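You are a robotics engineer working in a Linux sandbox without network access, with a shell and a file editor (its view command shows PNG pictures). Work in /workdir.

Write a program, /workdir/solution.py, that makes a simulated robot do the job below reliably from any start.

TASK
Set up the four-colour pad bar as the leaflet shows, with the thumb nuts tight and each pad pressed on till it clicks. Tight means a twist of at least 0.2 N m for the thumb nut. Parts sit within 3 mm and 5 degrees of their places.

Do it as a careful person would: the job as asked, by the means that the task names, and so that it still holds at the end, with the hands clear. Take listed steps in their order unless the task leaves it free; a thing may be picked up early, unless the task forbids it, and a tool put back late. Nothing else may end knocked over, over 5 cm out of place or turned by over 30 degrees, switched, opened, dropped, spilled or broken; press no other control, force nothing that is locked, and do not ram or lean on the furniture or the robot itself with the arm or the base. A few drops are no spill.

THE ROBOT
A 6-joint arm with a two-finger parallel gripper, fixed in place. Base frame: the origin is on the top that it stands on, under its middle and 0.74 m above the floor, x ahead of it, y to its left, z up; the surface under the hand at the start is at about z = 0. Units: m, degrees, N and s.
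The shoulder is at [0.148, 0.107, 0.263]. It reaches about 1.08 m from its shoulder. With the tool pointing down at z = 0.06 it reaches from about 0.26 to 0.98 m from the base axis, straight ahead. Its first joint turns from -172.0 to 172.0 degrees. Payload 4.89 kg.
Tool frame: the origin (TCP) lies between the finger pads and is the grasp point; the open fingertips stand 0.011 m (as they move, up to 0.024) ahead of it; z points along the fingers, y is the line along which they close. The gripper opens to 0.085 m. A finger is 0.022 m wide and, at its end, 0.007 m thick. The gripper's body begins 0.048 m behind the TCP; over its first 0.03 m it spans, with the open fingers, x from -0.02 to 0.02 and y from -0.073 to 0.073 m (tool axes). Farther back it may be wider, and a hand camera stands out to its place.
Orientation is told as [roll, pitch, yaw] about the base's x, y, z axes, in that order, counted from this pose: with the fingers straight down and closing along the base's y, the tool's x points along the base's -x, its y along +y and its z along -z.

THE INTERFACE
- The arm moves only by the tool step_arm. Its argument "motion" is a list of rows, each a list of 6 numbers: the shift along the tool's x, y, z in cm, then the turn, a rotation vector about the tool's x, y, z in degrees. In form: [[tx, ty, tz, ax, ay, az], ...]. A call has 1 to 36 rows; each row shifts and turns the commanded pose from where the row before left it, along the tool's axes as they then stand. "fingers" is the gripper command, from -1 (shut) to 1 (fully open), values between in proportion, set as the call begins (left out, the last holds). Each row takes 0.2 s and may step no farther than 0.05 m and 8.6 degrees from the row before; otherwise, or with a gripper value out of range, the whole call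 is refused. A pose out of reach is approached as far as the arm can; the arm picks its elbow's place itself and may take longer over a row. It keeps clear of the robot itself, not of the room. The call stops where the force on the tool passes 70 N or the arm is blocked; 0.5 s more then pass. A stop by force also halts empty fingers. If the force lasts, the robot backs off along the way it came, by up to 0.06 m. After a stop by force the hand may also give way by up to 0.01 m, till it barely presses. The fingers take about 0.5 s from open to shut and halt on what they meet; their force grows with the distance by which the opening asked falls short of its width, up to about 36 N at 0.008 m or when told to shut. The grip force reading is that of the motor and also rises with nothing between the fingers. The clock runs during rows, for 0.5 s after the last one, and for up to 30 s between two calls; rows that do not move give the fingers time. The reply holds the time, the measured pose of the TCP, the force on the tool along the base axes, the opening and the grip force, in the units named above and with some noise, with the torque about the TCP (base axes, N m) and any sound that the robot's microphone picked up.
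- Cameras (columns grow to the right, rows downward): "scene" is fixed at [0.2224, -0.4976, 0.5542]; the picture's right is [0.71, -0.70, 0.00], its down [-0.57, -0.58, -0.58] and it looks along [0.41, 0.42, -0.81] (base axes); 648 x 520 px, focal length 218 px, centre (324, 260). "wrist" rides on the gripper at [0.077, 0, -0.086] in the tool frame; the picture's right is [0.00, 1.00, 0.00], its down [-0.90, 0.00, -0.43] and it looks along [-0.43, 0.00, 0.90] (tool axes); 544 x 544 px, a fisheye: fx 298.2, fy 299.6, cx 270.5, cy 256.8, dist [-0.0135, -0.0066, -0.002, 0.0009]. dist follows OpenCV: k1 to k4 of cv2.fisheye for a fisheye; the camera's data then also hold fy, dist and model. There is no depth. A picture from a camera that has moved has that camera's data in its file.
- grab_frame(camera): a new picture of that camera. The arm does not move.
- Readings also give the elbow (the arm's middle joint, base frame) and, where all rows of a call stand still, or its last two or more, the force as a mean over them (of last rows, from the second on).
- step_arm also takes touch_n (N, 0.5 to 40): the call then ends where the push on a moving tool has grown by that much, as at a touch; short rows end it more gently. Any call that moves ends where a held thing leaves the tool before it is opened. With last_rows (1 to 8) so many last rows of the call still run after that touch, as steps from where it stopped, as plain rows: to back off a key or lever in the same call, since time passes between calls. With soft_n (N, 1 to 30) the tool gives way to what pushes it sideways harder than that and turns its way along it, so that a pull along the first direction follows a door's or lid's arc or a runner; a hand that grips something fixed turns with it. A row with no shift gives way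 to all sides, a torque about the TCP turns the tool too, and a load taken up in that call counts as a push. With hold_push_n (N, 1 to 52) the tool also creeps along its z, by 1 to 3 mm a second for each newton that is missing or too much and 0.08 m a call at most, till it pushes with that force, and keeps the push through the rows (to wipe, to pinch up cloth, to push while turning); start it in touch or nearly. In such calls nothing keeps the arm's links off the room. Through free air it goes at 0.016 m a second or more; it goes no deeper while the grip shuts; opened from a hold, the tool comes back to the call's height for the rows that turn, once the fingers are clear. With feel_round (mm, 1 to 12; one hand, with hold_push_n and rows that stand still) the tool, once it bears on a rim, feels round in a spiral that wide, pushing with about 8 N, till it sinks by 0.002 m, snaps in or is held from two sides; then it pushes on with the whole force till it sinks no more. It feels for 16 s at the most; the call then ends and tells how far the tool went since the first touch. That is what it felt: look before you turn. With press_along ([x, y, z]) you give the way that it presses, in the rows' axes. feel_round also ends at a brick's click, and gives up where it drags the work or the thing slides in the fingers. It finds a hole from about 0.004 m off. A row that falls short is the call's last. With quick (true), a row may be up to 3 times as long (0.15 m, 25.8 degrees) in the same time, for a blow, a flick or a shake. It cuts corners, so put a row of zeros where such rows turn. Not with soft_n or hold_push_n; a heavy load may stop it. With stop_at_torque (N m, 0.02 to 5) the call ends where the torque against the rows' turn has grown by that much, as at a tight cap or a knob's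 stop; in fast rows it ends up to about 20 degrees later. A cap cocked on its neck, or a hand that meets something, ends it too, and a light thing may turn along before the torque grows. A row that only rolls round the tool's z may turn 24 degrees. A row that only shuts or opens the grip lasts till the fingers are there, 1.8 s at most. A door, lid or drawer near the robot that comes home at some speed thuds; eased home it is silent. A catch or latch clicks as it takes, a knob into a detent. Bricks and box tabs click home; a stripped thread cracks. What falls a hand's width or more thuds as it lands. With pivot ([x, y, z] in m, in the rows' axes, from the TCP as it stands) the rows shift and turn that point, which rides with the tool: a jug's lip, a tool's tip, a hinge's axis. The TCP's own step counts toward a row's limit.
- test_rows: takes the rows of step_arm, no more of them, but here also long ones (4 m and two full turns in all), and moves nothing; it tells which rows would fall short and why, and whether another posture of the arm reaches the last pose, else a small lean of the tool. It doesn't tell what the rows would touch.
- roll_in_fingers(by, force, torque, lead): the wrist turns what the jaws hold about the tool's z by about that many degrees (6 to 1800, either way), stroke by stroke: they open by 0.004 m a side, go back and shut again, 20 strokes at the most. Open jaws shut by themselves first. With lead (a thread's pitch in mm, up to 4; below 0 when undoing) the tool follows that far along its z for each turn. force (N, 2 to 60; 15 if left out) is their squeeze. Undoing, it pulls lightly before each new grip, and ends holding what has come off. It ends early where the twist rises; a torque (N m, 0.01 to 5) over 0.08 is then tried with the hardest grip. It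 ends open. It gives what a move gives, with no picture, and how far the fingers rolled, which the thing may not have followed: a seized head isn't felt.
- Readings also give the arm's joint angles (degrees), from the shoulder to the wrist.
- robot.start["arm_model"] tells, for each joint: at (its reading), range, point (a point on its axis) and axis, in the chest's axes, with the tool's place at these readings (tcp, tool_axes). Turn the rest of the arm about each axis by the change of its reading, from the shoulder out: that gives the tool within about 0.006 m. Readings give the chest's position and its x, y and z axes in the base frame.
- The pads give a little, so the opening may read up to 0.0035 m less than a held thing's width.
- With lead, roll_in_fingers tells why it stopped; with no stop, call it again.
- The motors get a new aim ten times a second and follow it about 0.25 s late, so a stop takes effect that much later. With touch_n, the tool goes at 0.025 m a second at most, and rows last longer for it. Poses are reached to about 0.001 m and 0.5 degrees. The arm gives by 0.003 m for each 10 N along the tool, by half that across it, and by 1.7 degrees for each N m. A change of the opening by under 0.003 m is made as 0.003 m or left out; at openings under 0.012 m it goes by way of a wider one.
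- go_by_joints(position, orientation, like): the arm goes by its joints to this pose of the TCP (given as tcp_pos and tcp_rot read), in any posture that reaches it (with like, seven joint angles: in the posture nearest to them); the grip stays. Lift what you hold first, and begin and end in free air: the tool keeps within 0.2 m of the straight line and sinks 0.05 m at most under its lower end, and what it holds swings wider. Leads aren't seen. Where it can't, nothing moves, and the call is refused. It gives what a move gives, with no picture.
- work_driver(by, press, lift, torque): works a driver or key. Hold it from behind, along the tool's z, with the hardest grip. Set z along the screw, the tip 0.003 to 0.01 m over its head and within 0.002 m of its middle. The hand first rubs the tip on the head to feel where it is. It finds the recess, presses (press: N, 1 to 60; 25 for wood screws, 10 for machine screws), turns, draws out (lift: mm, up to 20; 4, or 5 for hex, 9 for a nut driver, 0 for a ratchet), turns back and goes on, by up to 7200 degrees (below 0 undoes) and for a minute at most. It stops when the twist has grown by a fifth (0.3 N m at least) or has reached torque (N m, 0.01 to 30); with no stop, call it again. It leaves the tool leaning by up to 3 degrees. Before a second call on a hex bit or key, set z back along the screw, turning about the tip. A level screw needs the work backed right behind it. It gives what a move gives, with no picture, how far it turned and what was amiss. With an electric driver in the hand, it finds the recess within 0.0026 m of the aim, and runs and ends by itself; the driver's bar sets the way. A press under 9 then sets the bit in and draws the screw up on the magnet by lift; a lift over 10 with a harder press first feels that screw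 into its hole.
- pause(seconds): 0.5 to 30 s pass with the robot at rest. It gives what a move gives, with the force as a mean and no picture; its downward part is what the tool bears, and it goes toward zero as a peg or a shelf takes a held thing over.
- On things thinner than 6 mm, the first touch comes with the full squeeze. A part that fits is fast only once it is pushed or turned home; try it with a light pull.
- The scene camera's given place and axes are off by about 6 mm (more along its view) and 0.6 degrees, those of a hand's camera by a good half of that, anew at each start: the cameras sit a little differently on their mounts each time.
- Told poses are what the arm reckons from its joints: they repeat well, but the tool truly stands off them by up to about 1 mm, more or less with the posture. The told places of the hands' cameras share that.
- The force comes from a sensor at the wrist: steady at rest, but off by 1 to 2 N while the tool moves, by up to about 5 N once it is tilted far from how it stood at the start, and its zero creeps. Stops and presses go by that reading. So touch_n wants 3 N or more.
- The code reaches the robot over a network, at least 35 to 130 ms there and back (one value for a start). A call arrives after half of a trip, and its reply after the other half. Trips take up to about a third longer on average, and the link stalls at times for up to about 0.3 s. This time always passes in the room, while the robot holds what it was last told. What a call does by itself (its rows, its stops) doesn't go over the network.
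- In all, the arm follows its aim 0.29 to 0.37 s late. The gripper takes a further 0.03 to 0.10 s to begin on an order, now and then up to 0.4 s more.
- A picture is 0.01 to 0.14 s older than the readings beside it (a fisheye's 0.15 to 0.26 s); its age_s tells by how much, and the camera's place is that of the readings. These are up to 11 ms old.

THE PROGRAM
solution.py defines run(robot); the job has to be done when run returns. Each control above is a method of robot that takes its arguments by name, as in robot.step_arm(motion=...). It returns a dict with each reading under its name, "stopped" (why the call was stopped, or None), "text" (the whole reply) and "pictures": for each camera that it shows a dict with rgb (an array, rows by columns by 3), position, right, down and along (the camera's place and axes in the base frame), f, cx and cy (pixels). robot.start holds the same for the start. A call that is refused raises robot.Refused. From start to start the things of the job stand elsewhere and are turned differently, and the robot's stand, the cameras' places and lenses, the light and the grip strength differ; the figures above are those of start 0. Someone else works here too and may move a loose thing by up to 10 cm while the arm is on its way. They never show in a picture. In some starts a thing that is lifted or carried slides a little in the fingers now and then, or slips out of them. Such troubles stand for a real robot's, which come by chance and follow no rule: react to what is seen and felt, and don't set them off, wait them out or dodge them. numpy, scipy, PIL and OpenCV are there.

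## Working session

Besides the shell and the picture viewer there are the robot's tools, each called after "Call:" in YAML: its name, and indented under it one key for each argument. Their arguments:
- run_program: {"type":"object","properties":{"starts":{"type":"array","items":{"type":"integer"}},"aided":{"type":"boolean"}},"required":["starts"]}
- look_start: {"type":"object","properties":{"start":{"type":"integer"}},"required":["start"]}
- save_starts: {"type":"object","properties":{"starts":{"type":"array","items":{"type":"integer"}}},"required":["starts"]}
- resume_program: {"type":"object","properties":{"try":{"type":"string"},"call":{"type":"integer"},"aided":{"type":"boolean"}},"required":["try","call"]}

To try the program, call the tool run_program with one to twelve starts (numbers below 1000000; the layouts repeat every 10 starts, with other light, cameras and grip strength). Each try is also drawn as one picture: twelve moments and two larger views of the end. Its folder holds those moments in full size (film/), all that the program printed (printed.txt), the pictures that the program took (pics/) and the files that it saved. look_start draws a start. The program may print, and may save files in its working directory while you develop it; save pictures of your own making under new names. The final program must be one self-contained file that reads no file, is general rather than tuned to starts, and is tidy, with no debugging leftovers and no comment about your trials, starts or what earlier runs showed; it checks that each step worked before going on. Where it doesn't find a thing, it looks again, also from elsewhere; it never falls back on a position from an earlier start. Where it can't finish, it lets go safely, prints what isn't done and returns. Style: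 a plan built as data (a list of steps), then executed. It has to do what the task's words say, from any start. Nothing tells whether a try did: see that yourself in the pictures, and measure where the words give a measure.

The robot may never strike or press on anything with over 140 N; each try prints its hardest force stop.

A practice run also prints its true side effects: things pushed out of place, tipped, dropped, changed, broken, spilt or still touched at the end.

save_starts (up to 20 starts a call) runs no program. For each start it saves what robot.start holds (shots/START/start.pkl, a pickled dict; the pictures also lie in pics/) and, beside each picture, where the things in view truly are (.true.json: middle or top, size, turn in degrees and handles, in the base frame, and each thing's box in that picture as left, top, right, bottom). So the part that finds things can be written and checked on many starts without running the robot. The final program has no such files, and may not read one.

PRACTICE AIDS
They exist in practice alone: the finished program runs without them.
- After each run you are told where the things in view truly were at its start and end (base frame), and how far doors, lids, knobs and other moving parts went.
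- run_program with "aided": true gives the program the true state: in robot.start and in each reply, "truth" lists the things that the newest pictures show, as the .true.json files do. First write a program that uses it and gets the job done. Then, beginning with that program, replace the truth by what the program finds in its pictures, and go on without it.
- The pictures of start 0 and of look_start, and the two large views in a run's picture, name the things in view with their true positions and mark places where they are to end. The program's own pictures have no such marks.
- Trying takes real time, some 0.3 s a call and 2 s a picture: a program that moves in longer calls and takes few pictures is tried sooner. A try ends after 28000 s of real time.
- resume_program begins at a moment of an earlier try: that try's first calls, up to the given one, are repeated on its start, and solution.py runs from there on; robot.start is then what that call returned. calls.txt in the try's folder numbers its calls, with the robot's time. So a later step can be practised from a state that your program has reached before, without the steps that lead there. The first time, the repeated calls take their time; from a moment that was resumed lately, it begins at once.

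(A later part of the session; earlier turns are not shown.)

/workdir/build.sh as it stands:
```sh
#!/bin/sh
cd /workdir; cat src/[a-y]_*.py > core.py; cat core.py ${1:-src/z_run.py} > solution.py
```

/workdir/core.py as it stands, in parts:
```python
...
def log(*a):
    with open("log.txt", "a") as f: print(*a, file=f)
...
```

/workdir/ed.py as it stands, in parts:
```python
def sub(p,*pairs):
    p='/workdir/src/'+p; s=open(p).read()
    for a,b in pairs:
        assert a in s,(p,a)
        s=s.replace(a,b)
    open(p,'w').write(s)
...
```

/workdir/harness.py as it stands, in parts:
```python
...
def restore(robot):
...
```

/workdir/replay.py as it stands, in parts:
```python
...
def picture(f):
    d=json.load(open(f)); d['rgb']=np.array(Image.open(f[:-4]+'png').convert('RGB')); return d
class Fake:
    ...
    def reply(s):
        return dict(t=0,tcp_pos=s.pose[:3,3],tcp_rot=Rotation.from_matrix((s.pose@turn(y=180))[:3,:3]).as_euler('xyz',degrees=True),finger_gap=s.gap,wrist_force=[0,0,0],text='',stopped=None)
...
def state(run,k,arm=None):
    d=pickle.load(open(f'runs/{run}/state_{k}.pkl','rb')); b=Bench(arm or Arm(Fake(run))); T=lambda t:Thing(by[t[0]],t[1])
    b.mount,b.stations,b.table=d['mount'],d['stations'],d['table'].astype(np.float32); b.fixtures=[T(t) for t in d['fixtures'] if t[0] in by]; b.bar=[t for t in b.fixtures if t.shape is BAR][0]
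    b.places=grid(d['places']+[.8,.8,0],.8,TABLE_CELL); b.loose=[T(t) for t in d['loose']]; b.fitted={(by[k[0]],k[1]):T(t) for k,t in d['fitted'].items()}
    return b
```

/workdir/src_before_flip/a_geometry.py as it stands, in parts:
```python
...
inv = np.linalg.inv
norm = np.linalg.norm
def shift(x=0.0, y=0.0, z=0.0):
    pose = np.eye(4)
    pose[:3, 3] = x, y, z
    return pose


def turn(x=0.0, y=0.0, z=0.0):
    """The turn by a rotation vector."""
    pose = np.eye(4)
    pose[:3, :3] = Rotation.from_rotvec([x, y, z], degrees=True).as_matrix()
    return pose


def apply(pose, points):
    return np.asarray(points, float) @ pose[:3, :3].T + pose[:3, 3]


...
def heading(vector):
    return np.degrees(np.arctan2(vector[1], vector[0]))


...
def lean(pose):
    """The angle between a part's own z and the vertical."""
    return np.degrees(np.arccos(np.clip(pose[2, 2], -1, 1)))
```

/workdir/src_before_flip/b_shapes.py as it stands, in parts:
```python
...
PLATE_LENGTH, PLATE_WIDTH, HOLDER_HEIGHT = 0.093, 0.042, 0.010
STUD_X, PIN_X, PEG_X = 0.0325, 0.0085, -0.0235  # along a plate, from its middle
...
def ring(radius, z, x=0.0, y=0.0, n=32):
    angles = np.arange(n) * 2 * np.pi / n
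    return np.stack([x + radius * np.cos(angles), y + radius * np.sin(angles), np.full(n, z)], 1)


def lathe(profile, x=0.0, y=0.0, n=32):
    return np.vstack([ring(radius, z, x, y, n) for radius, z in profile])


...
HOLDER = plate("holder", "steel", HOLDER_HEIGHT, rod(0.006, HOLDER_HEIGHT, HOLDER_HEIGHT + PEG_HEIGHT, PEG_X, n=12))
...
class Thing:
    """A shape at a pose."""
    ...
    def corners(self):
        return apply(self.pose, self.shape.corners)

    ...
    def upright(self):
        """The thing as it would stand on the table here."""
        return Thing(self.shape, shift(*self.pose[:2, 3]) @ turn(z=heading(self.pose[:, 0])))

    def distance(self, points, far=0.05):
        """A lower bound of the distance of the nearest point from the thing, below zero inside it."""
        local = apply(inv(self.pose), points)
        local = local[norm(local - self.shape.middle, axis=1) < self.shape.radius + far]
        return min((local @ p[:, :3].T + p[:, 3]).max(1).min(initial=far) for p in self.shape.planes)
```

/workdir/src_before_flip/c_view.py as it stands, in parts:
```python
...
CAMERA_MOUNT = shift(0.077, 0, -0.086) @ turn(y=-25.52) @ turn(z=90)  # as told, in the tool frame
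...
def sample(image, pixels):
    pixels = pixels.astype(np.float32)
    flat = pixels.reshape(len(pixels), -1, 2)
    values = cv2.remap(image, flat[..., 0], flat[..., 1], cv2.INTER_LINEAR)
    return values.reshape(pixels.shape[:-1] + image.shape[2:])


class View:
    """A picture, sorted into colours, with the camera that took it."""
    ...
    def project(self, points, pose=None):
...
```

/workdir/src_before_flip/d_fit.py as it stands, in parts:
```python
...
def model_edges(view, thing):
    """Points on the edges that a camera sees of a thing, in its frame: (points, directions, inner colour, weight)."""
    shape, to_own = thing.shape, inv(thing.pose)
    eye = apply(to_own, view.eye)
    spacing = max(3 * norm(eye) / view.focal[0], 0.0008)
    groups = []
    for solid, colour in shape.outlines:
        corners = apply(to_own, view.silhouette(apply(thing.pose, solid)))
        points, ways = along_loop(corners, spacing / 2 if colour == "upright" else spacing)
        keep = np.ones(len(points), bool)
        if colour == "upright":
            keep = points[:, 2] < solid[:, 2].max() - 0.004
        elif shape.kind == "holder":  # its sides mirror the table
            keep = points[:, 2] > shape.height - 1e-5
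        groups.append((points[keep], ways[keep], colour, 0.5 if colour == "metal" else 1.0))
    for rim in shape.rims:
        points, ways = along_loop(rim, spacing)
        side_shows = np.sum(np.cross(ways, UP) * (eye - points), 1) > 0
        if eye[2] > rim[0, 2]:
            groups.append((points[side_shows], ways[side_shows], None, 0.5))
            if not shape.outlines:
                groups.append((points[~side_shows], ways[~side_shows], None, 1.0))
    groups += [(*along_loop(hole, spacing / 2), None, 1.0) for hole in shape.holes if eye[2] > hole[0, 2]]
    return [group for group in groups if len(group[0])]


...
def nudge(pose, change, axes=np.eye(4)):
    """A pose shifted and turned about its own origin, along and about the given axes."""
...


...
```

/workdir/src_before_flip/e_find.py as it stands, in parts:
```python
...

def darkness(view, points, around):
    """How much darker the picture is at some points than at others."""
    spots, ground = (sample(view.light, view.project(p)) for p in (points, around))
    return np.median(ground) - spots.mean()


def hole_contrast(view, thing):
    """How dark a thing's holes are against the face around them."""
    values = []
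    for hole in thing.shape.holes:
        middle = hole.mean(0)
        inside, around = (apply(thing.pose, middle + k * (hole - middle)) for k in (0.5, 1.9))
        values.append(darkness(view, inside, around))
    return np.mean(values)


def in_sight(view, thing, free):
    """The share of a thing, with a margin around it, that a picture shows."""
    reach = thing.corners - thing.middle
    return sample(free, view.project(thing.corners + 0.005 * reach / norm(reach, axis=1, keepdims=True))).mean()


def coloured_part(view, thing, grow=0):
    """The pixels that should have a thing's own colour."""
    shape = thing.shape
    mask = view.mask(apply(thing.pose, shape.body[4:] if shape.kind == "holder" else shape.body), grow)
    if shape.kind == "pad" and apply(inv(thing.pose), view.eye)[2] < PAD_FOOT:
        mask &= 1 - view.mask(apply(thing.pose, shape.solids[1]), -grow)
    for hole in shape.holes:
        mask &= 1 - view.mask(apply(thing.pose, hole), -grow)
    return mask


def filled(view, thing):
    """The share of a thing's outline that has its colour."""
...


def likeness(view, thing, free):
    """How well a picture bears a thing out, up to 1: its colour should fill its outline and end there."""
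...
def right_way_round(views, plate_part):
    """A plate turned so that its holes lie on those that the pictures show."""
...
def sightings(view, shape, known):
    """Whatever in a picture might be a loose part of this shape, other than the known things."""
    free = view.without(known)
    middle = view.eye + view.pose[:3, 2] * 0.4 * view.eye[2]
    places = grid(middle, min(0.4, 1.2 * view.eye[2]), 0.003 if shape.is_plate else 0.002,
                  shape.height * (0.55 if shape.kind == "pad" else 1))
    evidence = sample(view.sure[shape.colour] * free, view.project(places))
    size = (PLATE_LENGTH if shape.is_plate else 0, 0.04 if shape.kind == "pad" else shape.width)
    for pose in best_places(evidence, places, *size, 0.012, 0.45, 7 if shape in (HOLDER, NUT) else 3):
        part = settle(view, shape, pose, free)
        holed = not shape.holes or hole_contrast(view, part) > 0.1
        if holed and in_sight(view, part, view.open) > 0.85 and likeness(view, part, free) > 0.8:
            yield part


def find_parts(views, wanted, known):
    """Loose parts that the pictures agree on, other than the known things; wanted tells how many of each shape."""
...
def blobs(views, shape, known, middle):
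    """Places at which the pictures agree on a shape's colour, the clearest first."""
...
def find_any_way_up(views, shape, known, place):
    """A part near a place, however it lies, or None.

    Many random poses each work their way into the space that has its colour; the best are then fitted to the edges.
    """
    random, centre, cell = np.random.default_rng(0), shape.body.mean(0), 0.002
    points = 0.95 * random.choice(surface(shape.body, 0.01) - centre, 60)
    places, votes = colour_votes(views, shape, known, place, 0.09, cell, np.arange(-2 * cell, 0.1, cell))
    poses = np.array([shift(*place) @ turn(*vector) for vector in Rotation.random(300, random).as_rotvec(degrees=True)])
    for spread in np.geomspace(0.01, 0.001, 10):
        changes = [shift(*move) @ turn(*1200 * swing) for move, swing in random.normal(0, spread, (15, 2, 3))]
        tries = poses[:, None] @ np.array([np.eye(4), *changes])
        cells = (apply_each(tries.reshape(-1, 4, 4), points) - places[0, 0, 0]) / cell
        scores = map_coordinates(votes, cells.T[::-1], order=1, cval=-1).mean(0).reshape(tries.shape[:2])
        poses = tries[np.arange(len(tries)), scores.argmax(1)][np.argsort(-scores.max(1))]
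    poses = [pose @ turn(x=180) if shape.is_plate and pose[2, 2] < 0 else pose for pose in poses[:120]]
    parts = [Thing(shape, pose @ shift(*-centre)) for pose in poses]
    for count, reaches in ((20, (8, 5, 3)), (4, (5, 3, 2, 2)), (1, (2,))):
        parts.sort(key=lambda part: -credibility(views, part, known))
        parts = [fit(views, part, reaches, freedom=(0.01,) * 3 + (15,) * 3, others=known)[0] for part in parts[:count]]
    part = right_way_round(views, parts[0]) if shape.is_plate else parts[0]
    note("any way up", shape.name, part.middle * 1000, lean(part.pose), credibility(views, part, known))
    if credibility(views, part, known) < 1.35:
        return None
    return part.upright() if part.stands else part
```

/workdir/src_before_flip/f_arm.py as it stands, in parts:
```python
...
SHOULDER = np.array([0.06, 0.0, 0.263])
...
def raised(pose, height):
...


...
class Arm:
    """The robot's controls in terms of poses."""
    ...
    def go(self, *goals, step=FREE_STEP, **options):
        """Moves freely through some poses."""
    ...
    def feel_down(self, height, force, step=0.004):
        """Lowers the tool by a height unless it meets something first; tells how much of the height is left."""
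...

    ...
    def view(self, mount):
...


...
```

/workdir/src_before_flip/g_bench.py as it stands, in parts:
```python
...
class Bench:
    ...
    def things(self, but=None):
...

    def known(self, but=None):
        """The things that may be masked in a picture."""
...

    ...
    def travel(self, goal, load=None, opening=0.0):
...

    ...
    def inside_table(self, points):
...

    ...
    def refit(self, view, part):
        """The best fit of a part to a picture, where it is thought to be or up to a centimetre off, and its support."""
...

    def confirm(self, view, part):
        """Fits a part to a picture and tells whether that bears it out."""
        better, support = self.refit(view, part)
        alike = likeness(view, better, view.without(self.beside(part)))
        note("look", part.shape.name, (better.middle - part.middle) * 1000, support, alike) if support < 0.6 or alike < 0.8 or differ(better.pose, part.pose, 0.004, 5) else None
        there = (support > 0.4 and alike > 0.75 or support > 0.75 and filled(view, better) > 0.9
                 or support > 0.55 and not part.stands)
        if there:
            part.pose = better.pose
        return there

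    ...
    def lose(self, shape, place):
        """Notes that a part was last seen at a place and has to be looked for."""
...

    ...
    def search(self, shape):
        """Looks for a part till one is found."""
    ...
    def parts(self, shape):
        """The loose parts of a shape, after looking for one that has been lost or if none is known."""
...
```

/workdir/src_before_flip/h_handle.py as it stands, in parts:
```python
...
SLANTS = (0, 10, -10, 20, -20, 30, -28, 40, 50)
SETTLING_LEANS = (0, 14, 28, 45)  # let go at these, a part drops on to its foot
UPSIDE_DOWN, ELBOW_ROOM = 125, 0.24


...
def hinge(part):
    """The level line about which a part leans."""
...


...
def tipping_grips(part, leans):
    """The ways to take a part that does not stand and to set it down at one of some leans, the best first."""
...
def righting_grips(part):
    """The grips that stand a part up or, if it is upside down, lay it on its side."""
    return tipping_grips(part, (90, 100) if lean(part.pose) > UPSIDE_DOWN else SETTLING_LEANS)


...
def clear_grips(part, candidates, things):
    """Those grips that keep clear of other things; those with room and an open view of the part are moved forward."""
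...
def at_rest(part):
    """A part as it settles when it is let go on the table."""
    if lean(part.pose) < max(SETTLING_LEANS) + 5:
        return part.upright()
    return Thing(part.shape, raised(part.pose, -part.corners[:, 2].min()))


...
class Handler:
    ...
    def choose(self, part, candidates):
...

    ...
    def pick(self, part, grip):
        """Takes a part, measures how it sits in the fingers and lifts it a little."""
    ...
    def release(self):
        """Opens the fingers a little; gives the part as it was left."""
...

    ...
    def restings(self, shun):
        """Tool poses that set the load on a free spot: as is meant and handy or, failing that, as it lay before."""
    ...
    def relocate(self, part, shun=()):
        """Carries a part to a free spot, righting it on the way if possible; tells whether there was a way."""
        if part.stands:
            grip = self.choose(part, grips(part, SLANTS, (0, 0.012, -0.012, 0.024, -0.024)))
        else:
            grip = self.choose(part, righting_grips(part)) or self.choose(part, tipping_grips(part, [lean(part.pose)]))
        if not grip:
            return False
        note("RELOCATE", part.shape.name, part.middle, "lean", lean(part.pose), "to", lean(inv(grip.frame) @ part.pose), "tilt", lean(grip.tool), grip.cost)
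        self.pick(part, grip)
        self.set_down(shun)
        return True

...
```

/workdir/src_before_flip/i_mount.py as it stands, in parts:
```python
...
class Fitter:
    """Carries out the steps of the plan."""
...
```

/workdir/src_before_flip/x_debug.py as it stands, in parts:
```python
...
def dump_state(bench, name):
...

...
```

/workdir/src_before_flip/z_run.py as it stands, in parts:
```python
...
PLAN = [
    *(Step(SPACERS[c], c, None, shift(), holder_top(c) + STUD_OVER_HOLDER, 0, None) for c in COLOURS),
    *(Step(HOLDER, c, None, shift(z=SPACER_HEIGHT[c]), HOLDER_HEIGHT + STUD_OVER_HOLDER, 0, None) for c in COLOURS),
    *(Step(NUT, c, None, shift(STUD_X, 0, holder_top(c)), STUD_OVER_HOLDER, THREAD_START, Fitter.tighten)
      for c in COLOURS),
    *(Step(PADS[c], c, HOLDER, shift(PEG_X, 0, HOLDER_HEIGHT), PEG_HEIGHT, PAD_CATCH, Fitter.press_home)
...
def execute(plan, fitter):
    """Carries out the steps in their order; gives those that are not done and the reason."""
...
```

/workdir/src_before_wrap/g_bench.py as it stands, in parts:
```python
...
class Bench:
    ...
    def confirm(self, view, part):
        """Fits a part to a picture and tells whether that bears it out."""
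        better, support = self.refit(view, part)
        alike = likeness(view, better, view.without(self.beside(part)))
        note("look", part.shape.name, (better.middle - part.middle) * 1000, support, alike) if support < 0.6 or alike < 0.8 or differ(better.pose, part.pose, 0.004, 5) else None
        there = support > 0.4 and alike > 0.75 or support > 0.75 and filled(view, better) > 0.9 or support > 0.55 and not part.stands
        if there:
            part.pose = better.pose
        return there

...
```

```bash
cd /workdir && export OMP_NUM_THREADS=1 OPENBLAS_NUM_THREADS=1 && cat > b6.py <<'E'

def run(robot):
    arm, bench = restore(robot)
    fitter = Fitter(arm, bench); h = fitter.handler
    for part in sorted(bench.parts(HOLDER), key=awkwardness):
        part.pose = raised(part.pose @ turn(y=0.2), 0.0002)
        grip = h.choose(part, tipping_grips(part, (112, 106)))
        log("flip grip", part.middle, grip and lean(grip.tool))
        if grip:
            break
    h.pick(part, grip)
    tool = next(h.restings(()))
    bench.travel(raised(tool, 0.065), h.load)
    log("left", arm.feel_down(0.075, 4))
    part = h.release()
    log("released", lean(part.pose), part.middle)
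    arm.go(raised(arm.pose, 0.1))
    place = part.middle
    facings = heading(SHOULDER - place) + np.array([-135, -45, 45, 135])
    log("before examine", arm.reply["t"])
    bench.lose(HOLDER, place)
    dump_state(bench, 4)
    bench.search(HOLDER)
    log([(p.middle, lean(p.pose)) for p in bench.loose if p.shape is HOLDER])
E
python harness.py 033_start68 4 b6.py; python - <<'E'
from replay import *
b=state('033_start68',4)
for part in sorted(b.parts(HOLDER), key=awkwardness):
    part.pose = raised(part.pose @ turn(y=0.2), 0.0002)
    g=tipping_grips(part,(112,106)); print(part.middle,len(g),[round(lean(x.tool)) for x in g[:5]], len(list(clear_grips(part,g,b.things(part)))))
E
```

```text
t 257.6 call ['145', '257.6', 's', 'step_arm']
[ 0.49 -0.29  0.01] 6 [124, 124, 131, 124, 124] 6
[ 0.13 -0.43  0.01] 18 [131, 124, 124, 124, 131] 6
[ 0.39 -0.2   0.01] 18 [131, 124, 124, 131, 131] 6
[ 0.25 -0.13  0.01] 0 [] 0
```

Call:
resume_program:
  try: "033_start68"
  call: 145

```text
start 68: the program ran to its end; ended at 319 s after 34 calls; force stops 0; side effects: none; picture: runs/035_start68/film.png
truly, at the start (base frame, m): spacer block middle [0.608, -0.651, 0.004], turned -47.0 degrees; pad holder middle [0.253, -0.133, 0.009], turned 124.0 degrees; spacer block middle [0.642, -0.429, 0.01], turned 59.0 degrees; pad holder middle [0.489, -0.288, 0.009], turned -133.0 degrees; spacer block middle [0.477, -0.502, 0.006], turned -146.0 degrees; pad holder middle [0.132, -0.433, 0.009], turned -149.0 degrees; spacer block middle [0.666, -0.743, 0.008], turned -38.0 degrees; pad holder middle [0.391, -0.202, 0.009], turned -28.0 degrees; thumb nut middle [0.252, -0.517, 0.007], turned -136.0 degrees; silicone pad middle [0.327, -0.314, 0.02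], turned 142.0 degrees; thumb nut middle [0.465, -0.35, 0.007], turned -84.0 degrees; silicone pad middle [0.292, -0.617, 0.022], turned 154.0 degrees; thumb nut middle [0.169, -0.313, 0.007], turned -50.0 degrees; silicone pad middle [0.526, -0.427, 0.026], turned -170.0 degrees; thumb nut middle [0.35, -0.701, 0.007], turned -61.0 degrees; silicone pad middle [0.424, -0.392, 0.024], turned -132.0 degrees
truly, at the end (base frame, m): spacer block middle [0.437, -0.585, 0.028], turned 135.0 degrees; pad holder middle [0.253, -0.133, 0.009], turned 124.0 degrees; spacer block middle [0.379, -0.528, 0.034], turned 135.0 degrees; pad holder middle [0.625, -0.43, 0.007], turned -169.0 degrees; spacer block middle [0.321, -0.47, 0.03], turned 135.0 degrees; pad holder middle [0.132, -0.433, 0.009], turned -149.0 degrees; spacer block middle [0.263, -0.412, 0.032], turned 135.0 degrees; pad holder middle [0.391, -0.202, 0.009], turned -28.0 degrees; thumb nut middle [0.252, -0.517, 0.007], turned -136.0 degrees; silicone pad middle [0.327, -0.314, 0.02], turned 142.0 degrees; thumb nut middle [0.465, -0.35, 0.007], turned -84.0 degrees; silicone pad middle [0.292, -0.617, 0.022], turned 154.0 degrees; thumb nut middle [0.169, -0.313, 0.007], turned -50.0 degrees; silicone pad middle [0.526, -0.427, 0.026], turned -170.0 degrees; thumb nut middle [0.35, -0.701, 0.007], turned -61.0 degrees; silicone pad middle [0.424, -0.392, 0.024], turned -132.0 degrees
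```

```bash
cd /workdir && cat runs/035_start68/log.txt | cut -c1-250; ls runs/035_start68 runs/035_start68/pics | grep -v json; python - <<'E'
from PIL import Image
import glob
fs=sorted(glob.glob('runs/035_start68/pics/*_wrist.png'))
sel=fs[-8:]
im=Image.new('RGB',(4*400,2*400))
for k,f in enumerate(sel):
    im.paste(Image.open(f).resize((400,400)),(400*(k%4),400*(k//4)))
im.save('v/a.png'); print(sel)
E
```

```text
flip grip [ 0.49 -0.29  0.01] 131.0
  . gripped [0.01 0.18 0.47] 0.975 0.959 0.042
    t282 [0.6254, -0.4326, 0.0694] F [ 1.8 -0.3  1.1] T [-0.02, 0.1, -0.17] gap 0.042 41.0 {'touch_n': 4} TOUCH
left 0.009908669802184827
released 105.88871325811654 [ 0.63 -0.46  0.05]
before examine 285.6
  . any way up holder [ 625.1  -430.5    10.32] 7.281 1.993
[(array([ 0.13, -0.43,  0.  ]), np.float64(3.078324659199975e-06)), (array([ 0.25, -0.13,  0.  ]), np.float64(1.4787793334710982e-06)), (array([ 0.39, -0.2 ,  0.  ]), np.float64(2.831646840510158e-06)), (array([ 0.63, -0.43,  0.01]), np.float64(7.281
runs/035_start68:
calls.txt
film
film.png
k001_look.jpg
k001_look.pkl
k004_grip.jpg
k004_grip.pkl
k016_examine.jpg
k016_examine.pkl
log.txt
pics
printed.txt
solution.py
state_4.pkl

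runs/035_start68/pics:
180_wrist.png
184_wrist.png
195_wrist.png
199_wrist.png
203_wrist.png
206_wrist.png
210_wrist.png
213_wrist.png
['runs/035_start68/pics/180_wrist.png', 'runs/035_start68/pics/184_wrist.png', 'runs/035_start68/pics/195_wrist.png', 'runs/035_start68/pics/199_wrist.png', 'runs/035_start68/pics/203_wrist.png', 'runs/035_start68/pics/206_wrist.png', 'runs/035_start68/pics/210_wrist.png', 'runs/035_start68/pics/213_wrist.png']
```

View /workdir/v/a.png

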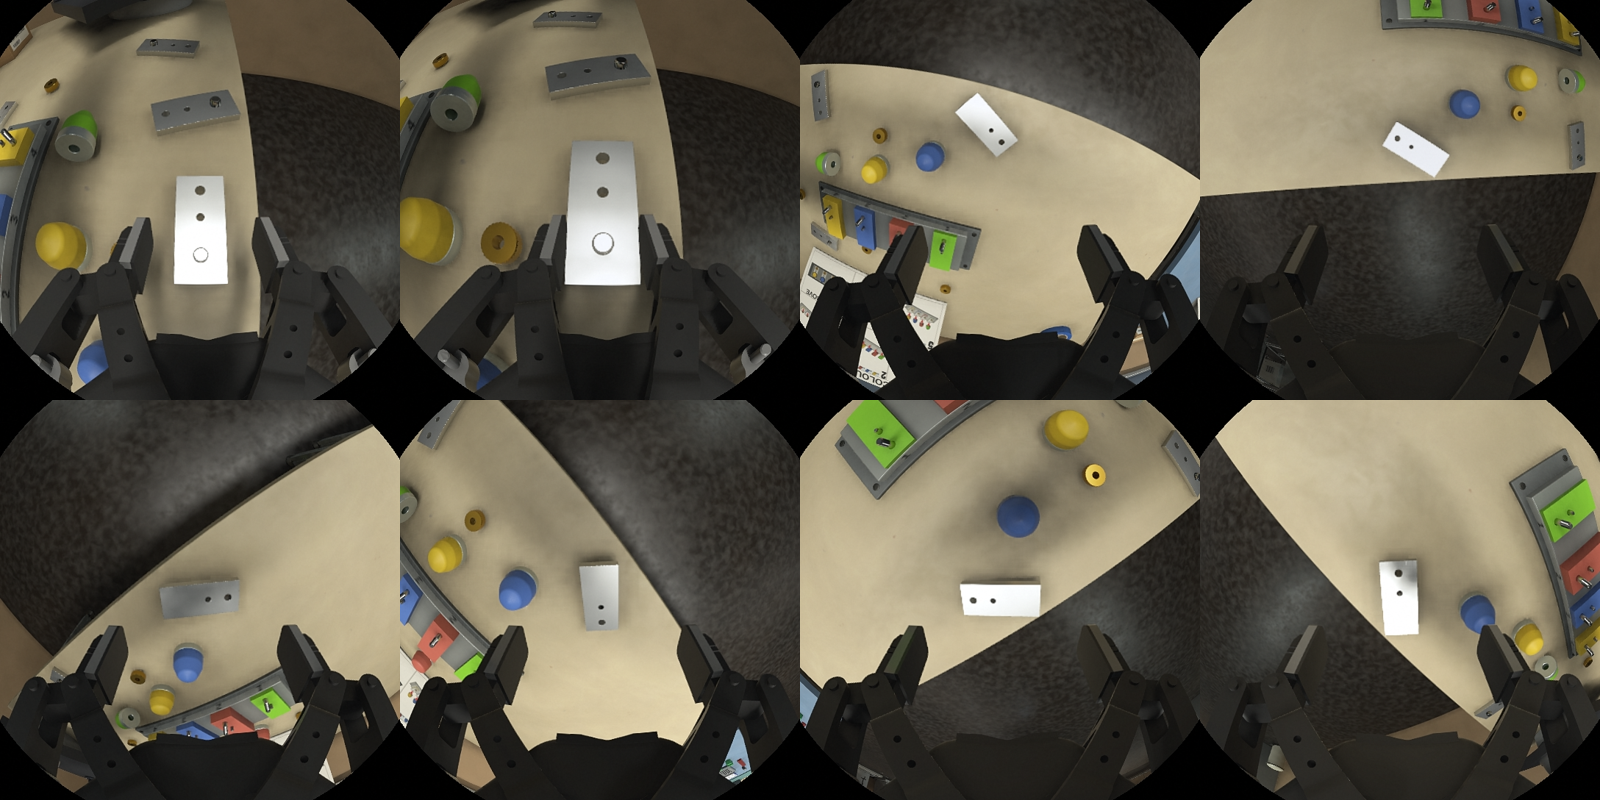

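```bash
cd /workdir && export OMP_NUM_THREADS=1 OPENBLAS_NUM_THREADS=1 && ./build.sh && cat > w24.py <<'E'
from replay import *
def rough(view, part, x=PEG_X):
    pts = np.vstack([ring(r, HOLDER_HEIGHT, x, n=12) for r in (0.002, 0.004, 0.006)])
    return np.std(sample(view.light, view.project(apply(part.pose, pts))))
pos=[]
for run in ['033_start68','033_start62','031_start53','031_start57','033_start65','031_start50','033_start69','033_start66']:
    b=state(run,0)
    fs=[f for f in sorted(glob.glob(f'runs/{run}/pics/*_wrist.json')) if 'true' not in f][1:20]
    for f in fs:
        v=View(picture(f),b.mount,.085)
        for p in b.loose:
            if p.shape is HOLDER and in_sight(v,p,v.open)>.9 and norm(v.eye-p.middle)<.36 and likeness(v,p,v.open)>.7: pos.append(rough(v,p))
print(len(pos),np.percentile(pos,[0,1,5,25,50,90]).round(3))
b=state('035_start68',4)
fs=sorted(glob.glob('runs/035_start68/pics/*_wrist.json'))[-6:]
views=[View(picture(f),b.mount,.085) for f in fs]
p=find_any_way_up(views[2:],HOLDER,b.known(),np.array([.625,-.43,.01]))
print([round(float(rough(v,p)),3) for v in views], p.pose.round(3))
E
python w24.py
```

```text
66 [0.11 0.11 0.12 0.17 0.24 0.31]Traceback (most recent call last):
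  File "/workdir/w24.py", line 14, in <module>
    b=state('035_start68',4)
  File "/workdir/replay.py", line 29, in state
    d=pickle.load(open(f'runs/{run}/state_{k}.pkl','rb')); b=Bench(arm or Arm(Fake(run))); T=lambda t:Thing(by[t[0]],t[1])
                                                                              ~~~~^^^^^
  File "/workdir/replay.py", line 10, in __init__
    s.start=s.reply(); s.start['pictures']=dict(wrist=w,scene=picture(f'runs/{run}/pics/000_scene.json'))
                                                              ~~~~~~~^^^^^^^^^^^^^^^^^^^^^^^^^^^^^^^^^^^
  File "/workdir/replay.py", line 5, in picture
    d=json.load(open(f)); d['rgb']=np.array(Image.open(f[:-4]+'png').convert('RGB')); return d
                ~~~~^^^
FileNotFoundError: [Errno 2] No such file or directory: 'runs/035_start68/pics/000_scene.json'
```

```bash
cd /workdir && export OMP_NUM_THREADS=1 OPENBLAS_NUM_THREADS=1 && sed -i "s/^b=state('035_start68',4)/b=state('035_start68',4,Arm(Fake('033_start68')))/" w24.py && python w24.py
```

```text
66 [0.11 0.11 0.12 0.17 0.24 0.31]
[0.014, 0.002, 0.017, 0.027, 0.009, 0.004] [[ 0.18  0.98  0.03  0.62]
 [-0.97  0.18 -0.12 -0.43]
 [-0.13 -0.01  0.99  0.01]
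 [ 0.    0.    0.    1.  ]]
```

```bash
cd /workdir && export OMP_NUM_THREADS=1 OPENBLAS_NUM_THREADS=1 && cat > w25.py <<'E'
from replay import *
def rough(view, part, x=PEG_X):
    pts = np.vstack([ring(r, HOLDER_HEIGHT, x, n=12) for r in (0.002, 0.004, 0.006)])
    return np.std(sample(view.light, view.project(apply(part.pose, pts))))
pos=[]
for run in sorted(glob.glob('runs/03[13]_*/state_0.pkl')):
    run=run.split('/')[1]
    b=state(run,0)
    fs=[f for f in sorted(glob.glob(f'runs/{run}/pics/*_wrist.json')) if 'true' not in f][2:8]
    hs=[p for p in b.loose if p.shape is HOLDER]; best=[[] for p in hs]
    for f in fs:
        v=View(picture(f),b.mount,.085)
        for k,p in enumerate(hs):
            if in_sight(v,p,v.open)>.85 and likeness(v,p,v.open)>.8: pos.append(rough(v,p)); best[k].append(round(float(pos[-1]),2))
    print(run,best)
print(len(pos),np.percentile(pos,[0,1,5,25,50,90]).round(3))
E
python w25.py
```

```text
031_start50 [[0.2, 0.08, 0.28, 0.17], [0.19, 0.2, 0.15, 0.03], [0.18, 0.12, 0.1, 0.19], [0.1, 0.26, 0.3, 0.09]]
031_start51 [[0.26, 0.11, 0.26, 0.24, 0.05, 0.27], [0.11, 0.31, 0.11, 0.14, 0.27], [0.22, 0.2, 0.28, 0.19], [0.13, 0.26, 0.3, 0.13]]
031_start52 [[0.15, 0.24, 0.19, 0.21, 0.25, 0.17], [0.15, 0.27, 0.21, 0.15, 0.23, 0.12], [0.11, 0.21, 0.28, 0.11, 0.11, 0.09], [0.12, 0.22, 0.22, 0.06]]
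031_start53 [[0.24, 0.14, 0.17, 0.13, 0.11, 0.21], [0.12, 0.24, 0.09, 0.0, 0.27], [0.24, 0.14, 0.19, 0.2, 0.07], [0.14, 0.25, 0.32, 0.09]]
031_start54 [[0.18, 0.24, 0.17, 0.23, 0.18], [0.27, 0.26, 0.13, 0.15, 0.08], [0.05, 0.21, 0.22, 0.21, 0.26], [0.15, 0.2, 0.22, 0.17]]
031_start55 [[0.22, 0.17, 0.22, 0.16, 0.05, 0.28], [0.1, 0.28, 0.3, 0.18, 0.28, 0.09], [0.09, 0.26, 0.21, 0.06, 0.26], [0.23, 0.14, 0.25, 0.2]]
031_start56 [[0.24, 0.27, 0.24, 0.15, 0.06, 0.27], [0.06, 0.25, 0.13, 0.03, 0.26], [0.12, 0.28, 0.18, 0.07], [0.13, 0.27, 0.28, 0.09]]
031_start57 [[0.11, 0.28, 0.17, 0.08, 0.27, 0.08], [0.06, 0.22, 0.25, 0.05, 0.23], [0.2, 0.24, 0.26, 0.11, 0.02], [0.09, 0.3, 0.24, 0.09]]
031_start58 [[0.23, 0.21, 0.22, 0.18, 0.09, 0.23], [0.08, 0.26, 0.28, 0.2, 0.11, 0.06], [0.17, 0.23, 0.06, 0.16], [0.07, 0.2, 0.14, 0.24, 0.08]]
031_start59 [[0.1, 0.25, 0.14, 0.13, 0.28, 0.1], [0.19, 0.19, 0.22, 0.14, 0.05], [0.11, 0.24, 0.31, 0.13], [0.15, 0.26, 0.12, 0.19]]
033_start53 [[0.22, 0.14, 0.18, 0.12, 0.11, 0.22], [0.13, 0.34, 0.09, 0.04, 0.25], [0.23, 0.13, 0.22, 0.18, 0.07], [0.1, 0.24, 0.33, 0.08]]
033_start61 [[0.26, 0.12, 0.23, 0.22, 0.06, 0.25], [0.09, 0.26, 0.11, 0.11, 0.28], [0.19, 0.18, 0.21, 0.15], [0.1, 0.27, 0.3, 0.14]]
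033_start62 [[0.26, 0.11, 0.19, 0.19, 0.05, 0.26], [0.15, 0.31, 0.26, 0.1, 0.11, 0.14], [0.24, 0.27, 0.2, 0.18, 0.06], [0.13, 0.22, 0.3, 0.06]]
033_start63 [[0.23, 0.11, 0.13, 0.11, 0.09, 0.22], [0.1, 0.27, 0.09, 0.02, 0.24], [0.23, 0.15, 0.18, 0.19, 0.05], [0.13, 0.24, 0.31, 0.11]]
033_start65 [[0.22, 0.16, 0.27, 0.19, 0.08, 0.24], [0.1, 0.29, 0.19, 0.19, 0.19, 0.1], [0.06, 0.21, 0.24, 0.05, 0.23], [0.2, 0.13, 0.25, 0.19]]
033_start66 [[0.22, 0.22, 0.23, 0.16, 0.07, 0.23], [0.11, 0.26, 0.12, 0.05, 0.31], [0.15, 0.32, 0.2, 0.09], [0.14, 0.27, 0.29, 0.12]]
033_start68 [[0.27, 0.24, 0.28, 0.26, 0.12, 0.22], [0.1, 0.29, 0.32, 0.32, 0.12, 0.08], [0.24, 0.28, 0.11, 0.24], [0.16, 0.27, 0.15, 0.26, 0.12]]
033_start69 [[0.06, 0.18, 0.24, 0.23, 0.17, 0.07], [0.11, 0.2, 0.08, 0.1, 0.08], [0.08, 0.25, 0.2, 0.07], [0.1, 0.2, 0.12, 0.11]]
356 [0.   0.03 0.06 0.11 0.18 0.27]
```

```bash
cd /workdir && export OMP_NUM_THREADS=1 OPENBLAS_NUM_THREADS=1 && cat > e4.py <<'E'
from ed import sub
sub('b_shapes.py',
('''    def distance(self, points, far=0.05):''','''    def turned_over(self):
        """A plate in the same room with its faces swapped."""
        return Thing(self.shape, self.pose @ shift(z=self.shape.height) @ turn(x=180))

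    def shows_underside(self, eye):
        """Whether this is a plate seen from below; but for a holder's peg, that looks the same as from above."""
        return self.shape.is_plate and apply(inv(self.pose), eye)[2] < 0

    def distance(self, points, far=0.05):'''))
sub('d_fit.py',
('''    shape, to_own = thing.shape, inv(thing.pose)
    eye = apply(to_own, view.eye)
''','''    shape, to_own = thing.shape, inv(thing.pose)
    if thing.shows_underside(view.eye):
        other = thing.turned_over()
        return [(apply(to_own @ other.pose, points), ways * [1, -1, -1], *rest)
                for points, ways, *rest in model_edges(view, other)]
    eye = apply(to_own, view.eye)
'''))
sub('e_find.py',
('''    values = []
    for hole in thing.shape.holes:''','''    thing, values = near_face_up(view, thing), []
    for hole in thing.shape.holes:'''),
('''def darkness(view, points, around):''','''def near_face_up(view, thing):
    return thing.turned_over() if thing.shows_underside(view.eye) else thing


def darkness(view, points, around):'''),
('''def in_sight(view, thing, free):''','''def lacks_peg(views, part):
    """Whether a part is a holder whose upper face is blank where the peg should be."""
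    spots = apply(part.pose, lathe([(radius, HOLDER_HEIGHT) for radius in (0.002, 0.004, 0.006)], PEG_X, n=12))
    return part.shape is HOLDER and np.median([sample(view.light, view.project(spots)).std() for view in views]) < 0.06


def in_sight(view, thing, free):'''),
('''    shape = thing.shape
    mask = view.mask(apply(thing.pose, shape.body[4:]''','''    shape, thing = thing.shape, near_face_up(view, thing)
    mask = view.mask(apply(thing.pose, shape.body[4:]'''),
('''        holed = not shape.holes or hole_contrast(view, part) > 0.1
        if holed and''','''        marked = not shape.holes or hole_contrast(view, part) > 0.1 and not lacks_peg([view], part)
        if marked and'''),
('''    return part.upright() if part.stands else part
''','''    if part.stands:
        return part.upright()
    return part.turned_over() if lacks_peg(views, part) else part
'''))
sub('h_handle.py',
('''SETTLING_LEANS = (0, 14, 28, 45)  # let go at these, a part drops on to its foot
''','''SETTLING_LEANS = (0, 14, 28, 45)  # let go at these, a part drops on to its foot
TOPPLING_LEANS = (60, 68, 75)  # a plate does so at these, too
'''),
('''    """The grips that stand a part up or, if it is upside down, lay it on its side."""
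    return tipping_grips(part, (90, 100) if lean(part.pose) > UPSIDE_DOWN else SETTLING_LEANS)
''','''    """The grips that stand a part up or, if it is round and upside down, lay it on its side."""
    if lean(part.pose) < UPSIDE_DOWN:
        return tipping_grips(part, SETTLING_LEANS)
    return tipping_grips(part, TOPPLING_LEANS if part.shape.is_plate else (90, 100))
'''),
('''    if lean(part.pose) < max(SETTLING_LEANS) + 5:
        return part.upright()
''','''    if lean(part.pose) < max(TOPPLING_LEANS if part.shape.is_plate else SETTLING_LEANS) + 5:
        pivot = shift(*part.corners[part.corners[:, 2].argmin()])
        return Thing(part.shape, pivot @ turn(*hinge(part) * lean(part.pose)) @ inv(pivot) @ part.pose).upright()
'''))
E
python e4.py && ./build.sh && cat > w26.py <<'E'
from replay import *
b=state('035_start68',4,Arm(Fake('033_start68')))
fs=sorted(glob.glob('runs/035_start68/pics/*_wrist.json'))[-6:]
views=[View(picture(f),b.mount,.085) for f in fs]
print('standing',find_parts(views[:2],{HOLDER:1},b.known()))
print('blobs',[p for p in islice((p for p in blobs(views[:2],HOLDER,b.known(),b.bar.middle) if b.inside_table(p+ring(.04,0)).any()),4)])
p=find_any_way_up(views[2:],HOLDER,b.known(),np.array([.625,-.43,.01]))
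print(p.pose.round(3),lean(p.pose),p.corners[:,2].min())
b.loose.append(p)
for v in views:
    q,s=b.refit(v,p); print(round(s,2),round(likeness(v,q,v.open),2),round(filled(v,q),2),(q.middle-p.middle)*1000, lean(right_way_round([v],q).pose), np.allclose(right_way_round([v],q).pose,q.pose))
g=righting_grips(p); print(len(g),[(round(lean(x.tool)),round(lean(inv(x.frame)@p.pose)),round(x.cost,1)) for x in g[:8]])
print(len(list(clear_grips(p,g,b.things(p)))))
for yaw in range(0,360,30):
    q=Thing(HOLDER,nudge(p.pose,(0,0,0,0,0,yaw))); g=righting_grips(q); print(yaw,len(g),len(list(clear_grips(q,g,b.things(p)))), len(tipping_grips(q,[lean(q.pose)])))
E
python w26.py; python w9.py "[26,40]"
```

```text
standing []
blobs [array([ 0.94, -0.64,  0.01]), array([ 0.9 , -0.59,  0.01]), array([ 0.61, -0.42,  0.01]), array([ 0.72, -0.42,  0.01])]
[[ 0.18 -0.98 -0.03  0.62]
 [-0.97 -0.18  0.12 -0.43]
 [-0.13  0.01 -0.99  0.01]
 [ 0.    0.    0.    1.  ]] 172.7184168215324 -0.0007481186479804496
1.0 1.0 1.0 [-0.23 -0.12  0.  ] 172.71841682153226 True
1.0 1.0 1.0 [ 0.2  -0.16  0.  ] 172.71841682153195 True
0.99 1.0 1.0 [-0.08 -0.03  0.  ] 172.71841682153214 True
1.0 1.0 1.0 [-0.39  0.18  0.  ] 172.71841682153183 True
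0.99 1.0 1.0 [ 0.01 -0.14  0.  ] 172.718416821532 True
1.0 1.0 1.0 [0.25 0.1  0.  ] 172.71841682153214 True
52 [(124, 60, np.float64(2.5)), (138, 68, np.float64(2.7)), (131, 68, np.float64(2.8)), (124, 60, np.float64(2.8)), (138, 68, np.float64(2.9)), (138, 68, np.float64(2.9)), (131, 68, np.float64(3.1)), (124, 60, np.float64(3.1))]
40
0 52 40 414
30 32 14 196
60 52 8 406
90 52 8 416
120 52 12 416
150 52 40 416
180 40 34 410
210 2 2 190
240 16 16 398
270 44 36 412
300 52 40 416
330 52 40 416
26 ok 8 [] 8
40 ok 5 [] 7
```

```bash
cd /workdir && export OMP_NUM_THREADS=1 OPENBLAS_NUM_THREADS=1 && cat > w27.py <<'E'
from replay import *
base=picture('start0/pics/000_wrist.json')
def load(f):
    d,things=pickle.load(open(f,'rb'))
    run=f.split('/')[1]
    cam=picture(sorted(glob.glob(f'runs/{run}/pics/*_wrist.json'))[-1] if 'true' not in sorted(glob.glob(f'runs/{run}/pics/*_wrist.json'))[-1] else sorted(glob.glob(f'runs/{run}/pics/*_wrist.json'))[-2])
    cam['rgb']=d['rgb']; v=View(cam,CAMERA_MOUNT,.085); v.pose=d['pose']; v.open=d['open']; return v,things
A=lathe([(r, HOLDER_HEIGHT) for r in (0.002,0.004,0.006)], PEG_X, n=12)
B=lathe([(r, HOLDER_HEIGHT) for r in np.linspace(0.002,0.007,11)], PEG_X, n=16)
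rows=[]
for f in sorted(glob.glob('runs/03[135]_*/k*_look.pkl')):
    if pickle.load(open(f,'rb'))[1][0][0]!='holder': continue
    v,things=load(f); pose=things[0][1]
    r=[sample(v.light,v.project(apply(pose,S))).std() for S in (A,B)]+[sample(v.open,v.project(apply(pose,B))).min()]
    rows.append((r,f))
rows.sort(key=lambda x:x[0][1])
print(len(rows))
for r,f in rows[:12]: print(np.round(r,3),f)
print([f for r,f in rows if r[2]<1])
b=state('035_start68',4,Arm(Fake('033_start68')))
fs=sorted(glob.glob('runs/035_start68/pics/*_wrist.json'))[-6:]
views=[View(picture(f),b.mount,.085) for f in fs]
p=find_any_way_up(views[2:],HOLDER,b.known(),np.array([.625,-.43,.01])).turned_over()
print([[round(float(sample(v.light,v.project(apply(p.pose,S))).std()),3) for v in views] for S in (A,B)])
E
python w27.py
```

```text
92
[0. 0. 1.] runs/031_start54/k070_look.pkl
[0.01 0.01 1.  ] runs/031_start59/k109_look.pkl
[0.11 0.12 1.  ] runs/031_start51/k109_look.pkl
[0.12 0.14 1.  ] runs/035_start68/k001_look.pkl
[0.2  0.22 1.  ] runs/033_start62/k121_look.pkl
[0.22 0.23 1.  ] runs/031_start58/k097_look.pkl
[0.21 0.23 1.  ] runs/033_start69/k062_look.pkl
[0.24 0.25 1.  ] runs/031_start54/k124_look.pkl
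[0.25 0.25 1.  ] runs/031_start52/k106_look.pkl
[0.22 0.25 1.  ] runs/031_start56/k096_look.pkl
[0.27 0.26 1.  ] runs/033_start69/k093_look.pkl
[0.25 0.26 1.  ] runs/031_start56/k106_look.pkl
[]
[[0.014, 0.002, 0.017, 0.027, 0.009, 0.004], [0.015, 0.002, 0.019, 0.03, 0.01, 0.003]]
```

```bash
cd /workdir && export OMP_NUM_THREADS=1 OPENBLAS_NUM_THREADS=1 && cat > e5.py <<'E'
from ed import sub
sub('e_find.py',
('''        marked = not shape.holes or hole_contrast(view, part) > 0.1 and not lacks_peg([view], part)
        if marked and''','''        holed = not shape.holes or hole_contrast(view, part) > 0.1
        if holed and'''),
('''    spots = apply(part.pose, lathe([(radius, HOLDER_HEIGHT) for radius in (0.002, 0.004, 0.006)], PEG_X, n=12))
    return part.shape is HOLDER and np.median([sample(view.light, view.project(spots)).std() for view in views]) < 0.06
''','''    spots = apply(part.pose, lathe([(radius, HOLDER_HEIGHT) for radius in np.linspace(0.002, 0.007, 11)], PEG_X, n=16))
    seen = [(view, view.project(spots)) for view in views]
    unevenness = [sample(view.light, pixels).std() for view, pixels in seen if sample(view.open, pixels).all()]
    return part.shape is HOLDER and np.median(unevenness or 1) < 0.06
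'''))
sub('g_bench.py',
('''        there = (support > 0.4 and alike > 0.75 or support > 0.75 and filled(view, better) > 0.9
                 or support > 0.55 and not part.stands)
''','''        there = support > 0.4 and alike > 0.75 or support > 0.75 and filled(view, better) > 0.9
        there = there and not lacks_peg([view], better) if part.stands else there or support > 0.55
'''))
E
python e5.py && ./build.sh && python w26.py | head -14; python w9.py "[26,40]"; cat > b7.py <<'E'

def run(robot):
    arm, bench = restore(robot)
    fitter = Fitter(arm, bench)
    bench.lose(HOLDER, np.array([0.63, -0.46, 0.05]))
    bench.search(HOLDER)
    log([(p.middle, lean(p.pose)) for p in bench.loose if p.shape is HOLDER])
    log(execute(PLAN[4:8], fitter))
E
python harness.py 035_start68 4 b7.py
```

```text
standing [<core.Thing object at 0x7f407535bf50>]
blobs [array([ 0.94, -0.64,  0.01]), array([ 0.9 , -0.59,  0.01]), array([ 0.61, -0.42,  0.01]), array([ 0.72, -0.42,  0.01])]
[[ 0.18 -0.98 -0.03  0.62]
 [-0.97 -0.18  0.12 -0.43]
 [-0.13  0.01 -0.99  0.01]
 [ 0.    0.    0.    1.  ]] 172.7184168215324 -0.0007481186479804496
1.0 1.0 1.0 [-0.23 -0.12  0.  ] 172.71841682153226 True
1.0 1.0 1.0 [ 0.2  -0.16  0.  ] 172.71841682153195 True
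0.99 1.0 1.0 [-0.08 -0.03  0.  ] 172.71841682153214 True
1.0 1.0 1.0 [-0.39  0.18  0.  ] 172.71841682153183 True
0.99 1.0 1.0 [ 0.01 -0.14  0.  ] 172.718416821532 True
1.0 1.0 1.0 [0.25 0.1  0.  ] 172.71841682153214 True
52 [(124, 60, np.float64(2.5)), (138, 68, np.float64(2.7)), (131, 68, np.float64(2.8)), (124, 60, np.float64(2.8)), (138, 68, np.float64(2.9)), (138, 68, np.float64(2.9)), (131, 68, np.float64(3.1)), (124, 60, np.float64(3.1))]
40
26 ok 8 [] 8
40 ok 5 [] 7
t 285.6 call ['160', '285.6', 's', 'step_arm']
```

Call:
resume_program:
  try: "035_start68"
  call: 160

```text
start 68: the program ran to its end; ended at 511 s after 128 calls; force stops 0; side effects: none; picture: runs/036_start68/film.png
truly, at the start (base frame, m): spacer block middle [0.608, -0.651, 0.004], turned -47.0 degrees; pad holder middle [0.253, -0.133, 0.009], turned 124.0 degrees; spacer block middle [0.642, -0.429, 0.01], turned 59.0 degrees; pad holder middle [0.489, -0.288, 0.009], turned -133.0 degrees; spacer block middle [0.477, -0.502, 0.006], turned -146.0 degrees; pad holder middle [0.132, -0.433, 0.009], turned -149.0 degrees; spacer block middle [0.666, -0.743, 0.008], turned -38.0 degrees; pad holder middle [0.391, -0.202, 0.009], turned -28.0 degrees; thumb nut middle [0.252, -0.517, 0.007], turned -136.0 degrees; silicone pad middle [0.327, -0.314, 0.02], turned 142.0 degrees; thumb nut middle [0.465, -0.35, 0.007], turned -84.0 degrees; silicone pad middle [0.292, -0.617, 0.022], turned 154.0 degrees; thumb nut middle [0.169, -0.313, 0.007], turned -50.0 degrees; silicone pad middle [0.526, -0.427, 0.026], turned -170.0 degrees; thumb nut middle [0.35, -0.701, 0.007], turned -61.0 degrees; silicone pad middle [0.424, -0.392, 0.024], turned -132.0 degrees
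truly, at the end (base frame, m): spacer block middle [0.437, -0.585, 0.028], turned 135.0 degrees; pad holder middle [0.263, -0.412, 0.049], turned 135.0 degrees; spacer block middle [0.379, -0.528, 0.034], turned 135.0 degrees; pad holder middle [0.321, -0.469, 0.045], turned 135.0 degrees; spacer block middle [0.321, -0.47, 0.03], turned 135.0 degrees; pad holder middle [0.437, -0.586, 0.041], turned 135.0 degrees; spacer block middle [0.263, -0.412, 0.032], turned 135.0 degrees; pad holder middle [0.379, -0.528, 0.053], turned 135.0 degrees; thumb nut middle [0.252, -0.517, 0.007], turned -136.0 degrees; silicone pad middle [0.327, -0.314, 0.02], turned 142.0 degrees; thumb nut middle [0.465, -0.35, 0.007], turned -84.0 degrees; silicone pad middle [0.292, -0.617, 0.022], turned 154.0 degrees; thumb nut middle [0.169, -0.313, 0.007], turned -50.0 degrees; silicone pad middle [0.526, -0.427, 0.026], turned -170.0 degrees; thumb nut middle [0.35, -0.701, 0.007], turned -61.0 degrees; silicone pad middle [0.424, -0.392, 0.024], turned -132.0 degrees
```

```bash
cd /workdir && cat runs/036_start68/log.txt | cut -c1-220 | grep -v "^    t"; grep -n "hear\|sound\|thud" runs/036_start68/log.txt | cut -c1-250
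```

```text
  . any way up holder [ 625.11 -430.53   10.16] 7.107 1.991
[(array([ 0.13, -0.43,  0.  ]), np.float64(3.078324659199975e-06)), (array([ 0.25, -0.13,  0.  ]), np.float64(1.4787793334710982e-06)), (array([ 0.39, -0.2 ,  0.  ]), np.float64(2.831646840510158e-06)), (array([ 0.63, -0
  . == holder green 319.1
  . gripped [ 0.28  0.08 -0.15] 0.995 0.984 0.042
  . in hand [-0.    0.01  0.05] [ 0.    0.04 -0.  ] 1.0 1.0 0.042
  . left -0.244 of 25.0 off [ 0.04 -0.44] 0 [-0.27  1.21  4.11]
  . in hand [-0.   -0.01  0.11] [ 0.    0.12 -0.  ] 0.959 1.0 0.042
  . inspect [ 0.02 -0.2  -0.71] 0.99 0.981
  . == holder red 364.7
  . gripped [-0.02  0.13 -0.39] 0.995 0.904 0.042
  . in hand [-0.   -0.04  0.07] [0.   0.06 0.  ] 0.995 0.991 0.042
  . left -0.411 of 25.0 off [ 0.07 -0.4 ] 0 [ 0.6 -0.3  1. ]
  . in hand [-0.   -0.03 -0.04] [0.   0.08 0.  ] 0.904 0.991 0.042
  . inspect [-0.07 -0.33 -1.03] 0.995 0.989
  . == holder blue 399.2
  . RELOCATE holder [ 0.63 -0.43  0.01] lean 172.893 to 68.0 tilt 131.0 3.31
  . gripped [ 0.99 -0.1   0.63] 0.972 0.996 0.042
  . gripped [0.16 0.09 0.62] 0.982 0.951 0.042
  . in hand [ 0. -0. -0.] [ 0.    0.01 -0.  ] 0.972 0.991 0.042
  . left 0.081 of 25.0 off [-0.26  0.25] 0 [-0.4 -0.2  1. ]
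  . in hand [0.   0.   0.03] [-0.   -0.02  0.  ] 0.945 0.991 0.042
  . inspect [0.24 0.05 0.65] 0.975 0.962
  . == holder yellow 459.5
  . RELOCATE holder [ 0.25 -0.13  0.  ] lean 0.0 to 0.0 tilt 152.0 3.047
  . gripped [-0.72  0.14  1.37] 0.927 0.976 0.042
  . gripped [-0.17  0.1  -0.12] 0.927 0.695 0.042
  . in hand [-0.   -0.04  0.06] [-0.   0.1 -0. ] 1.0 0.926 0.042
  . left -0.18 of 25.0 off [ 0.13 -0.51] 0 [ 0.3 -0.5  0.5]
  . in hand [ 0.   -0.05  0.04] [ 0.   -0.01  0.  ] 0.968 0.926 0.042
  . inspect [-0.09 -0.38 -0.7 ] 0.971 0.989
([], None)
```

```bash
cd /workdir && export OMP_NUM_THREADS=1 OPENBLAS_NUM_THREADS=1 && ./build.sh && python w9.py "[26,40]" && tail -5 solution.py
```

```text
26 ok 8 [] 7
40 ok 5 [] 7
    if undone:
        names = ", ".join(f"the {step.shape.kind} of the {step.colour} station" for step in undone)
        print(f"Stopped, because {setback}. Not done: {names}.")
    else:
        print("The pad bar is set up: every nut is tight and every pad has clicked.")
```

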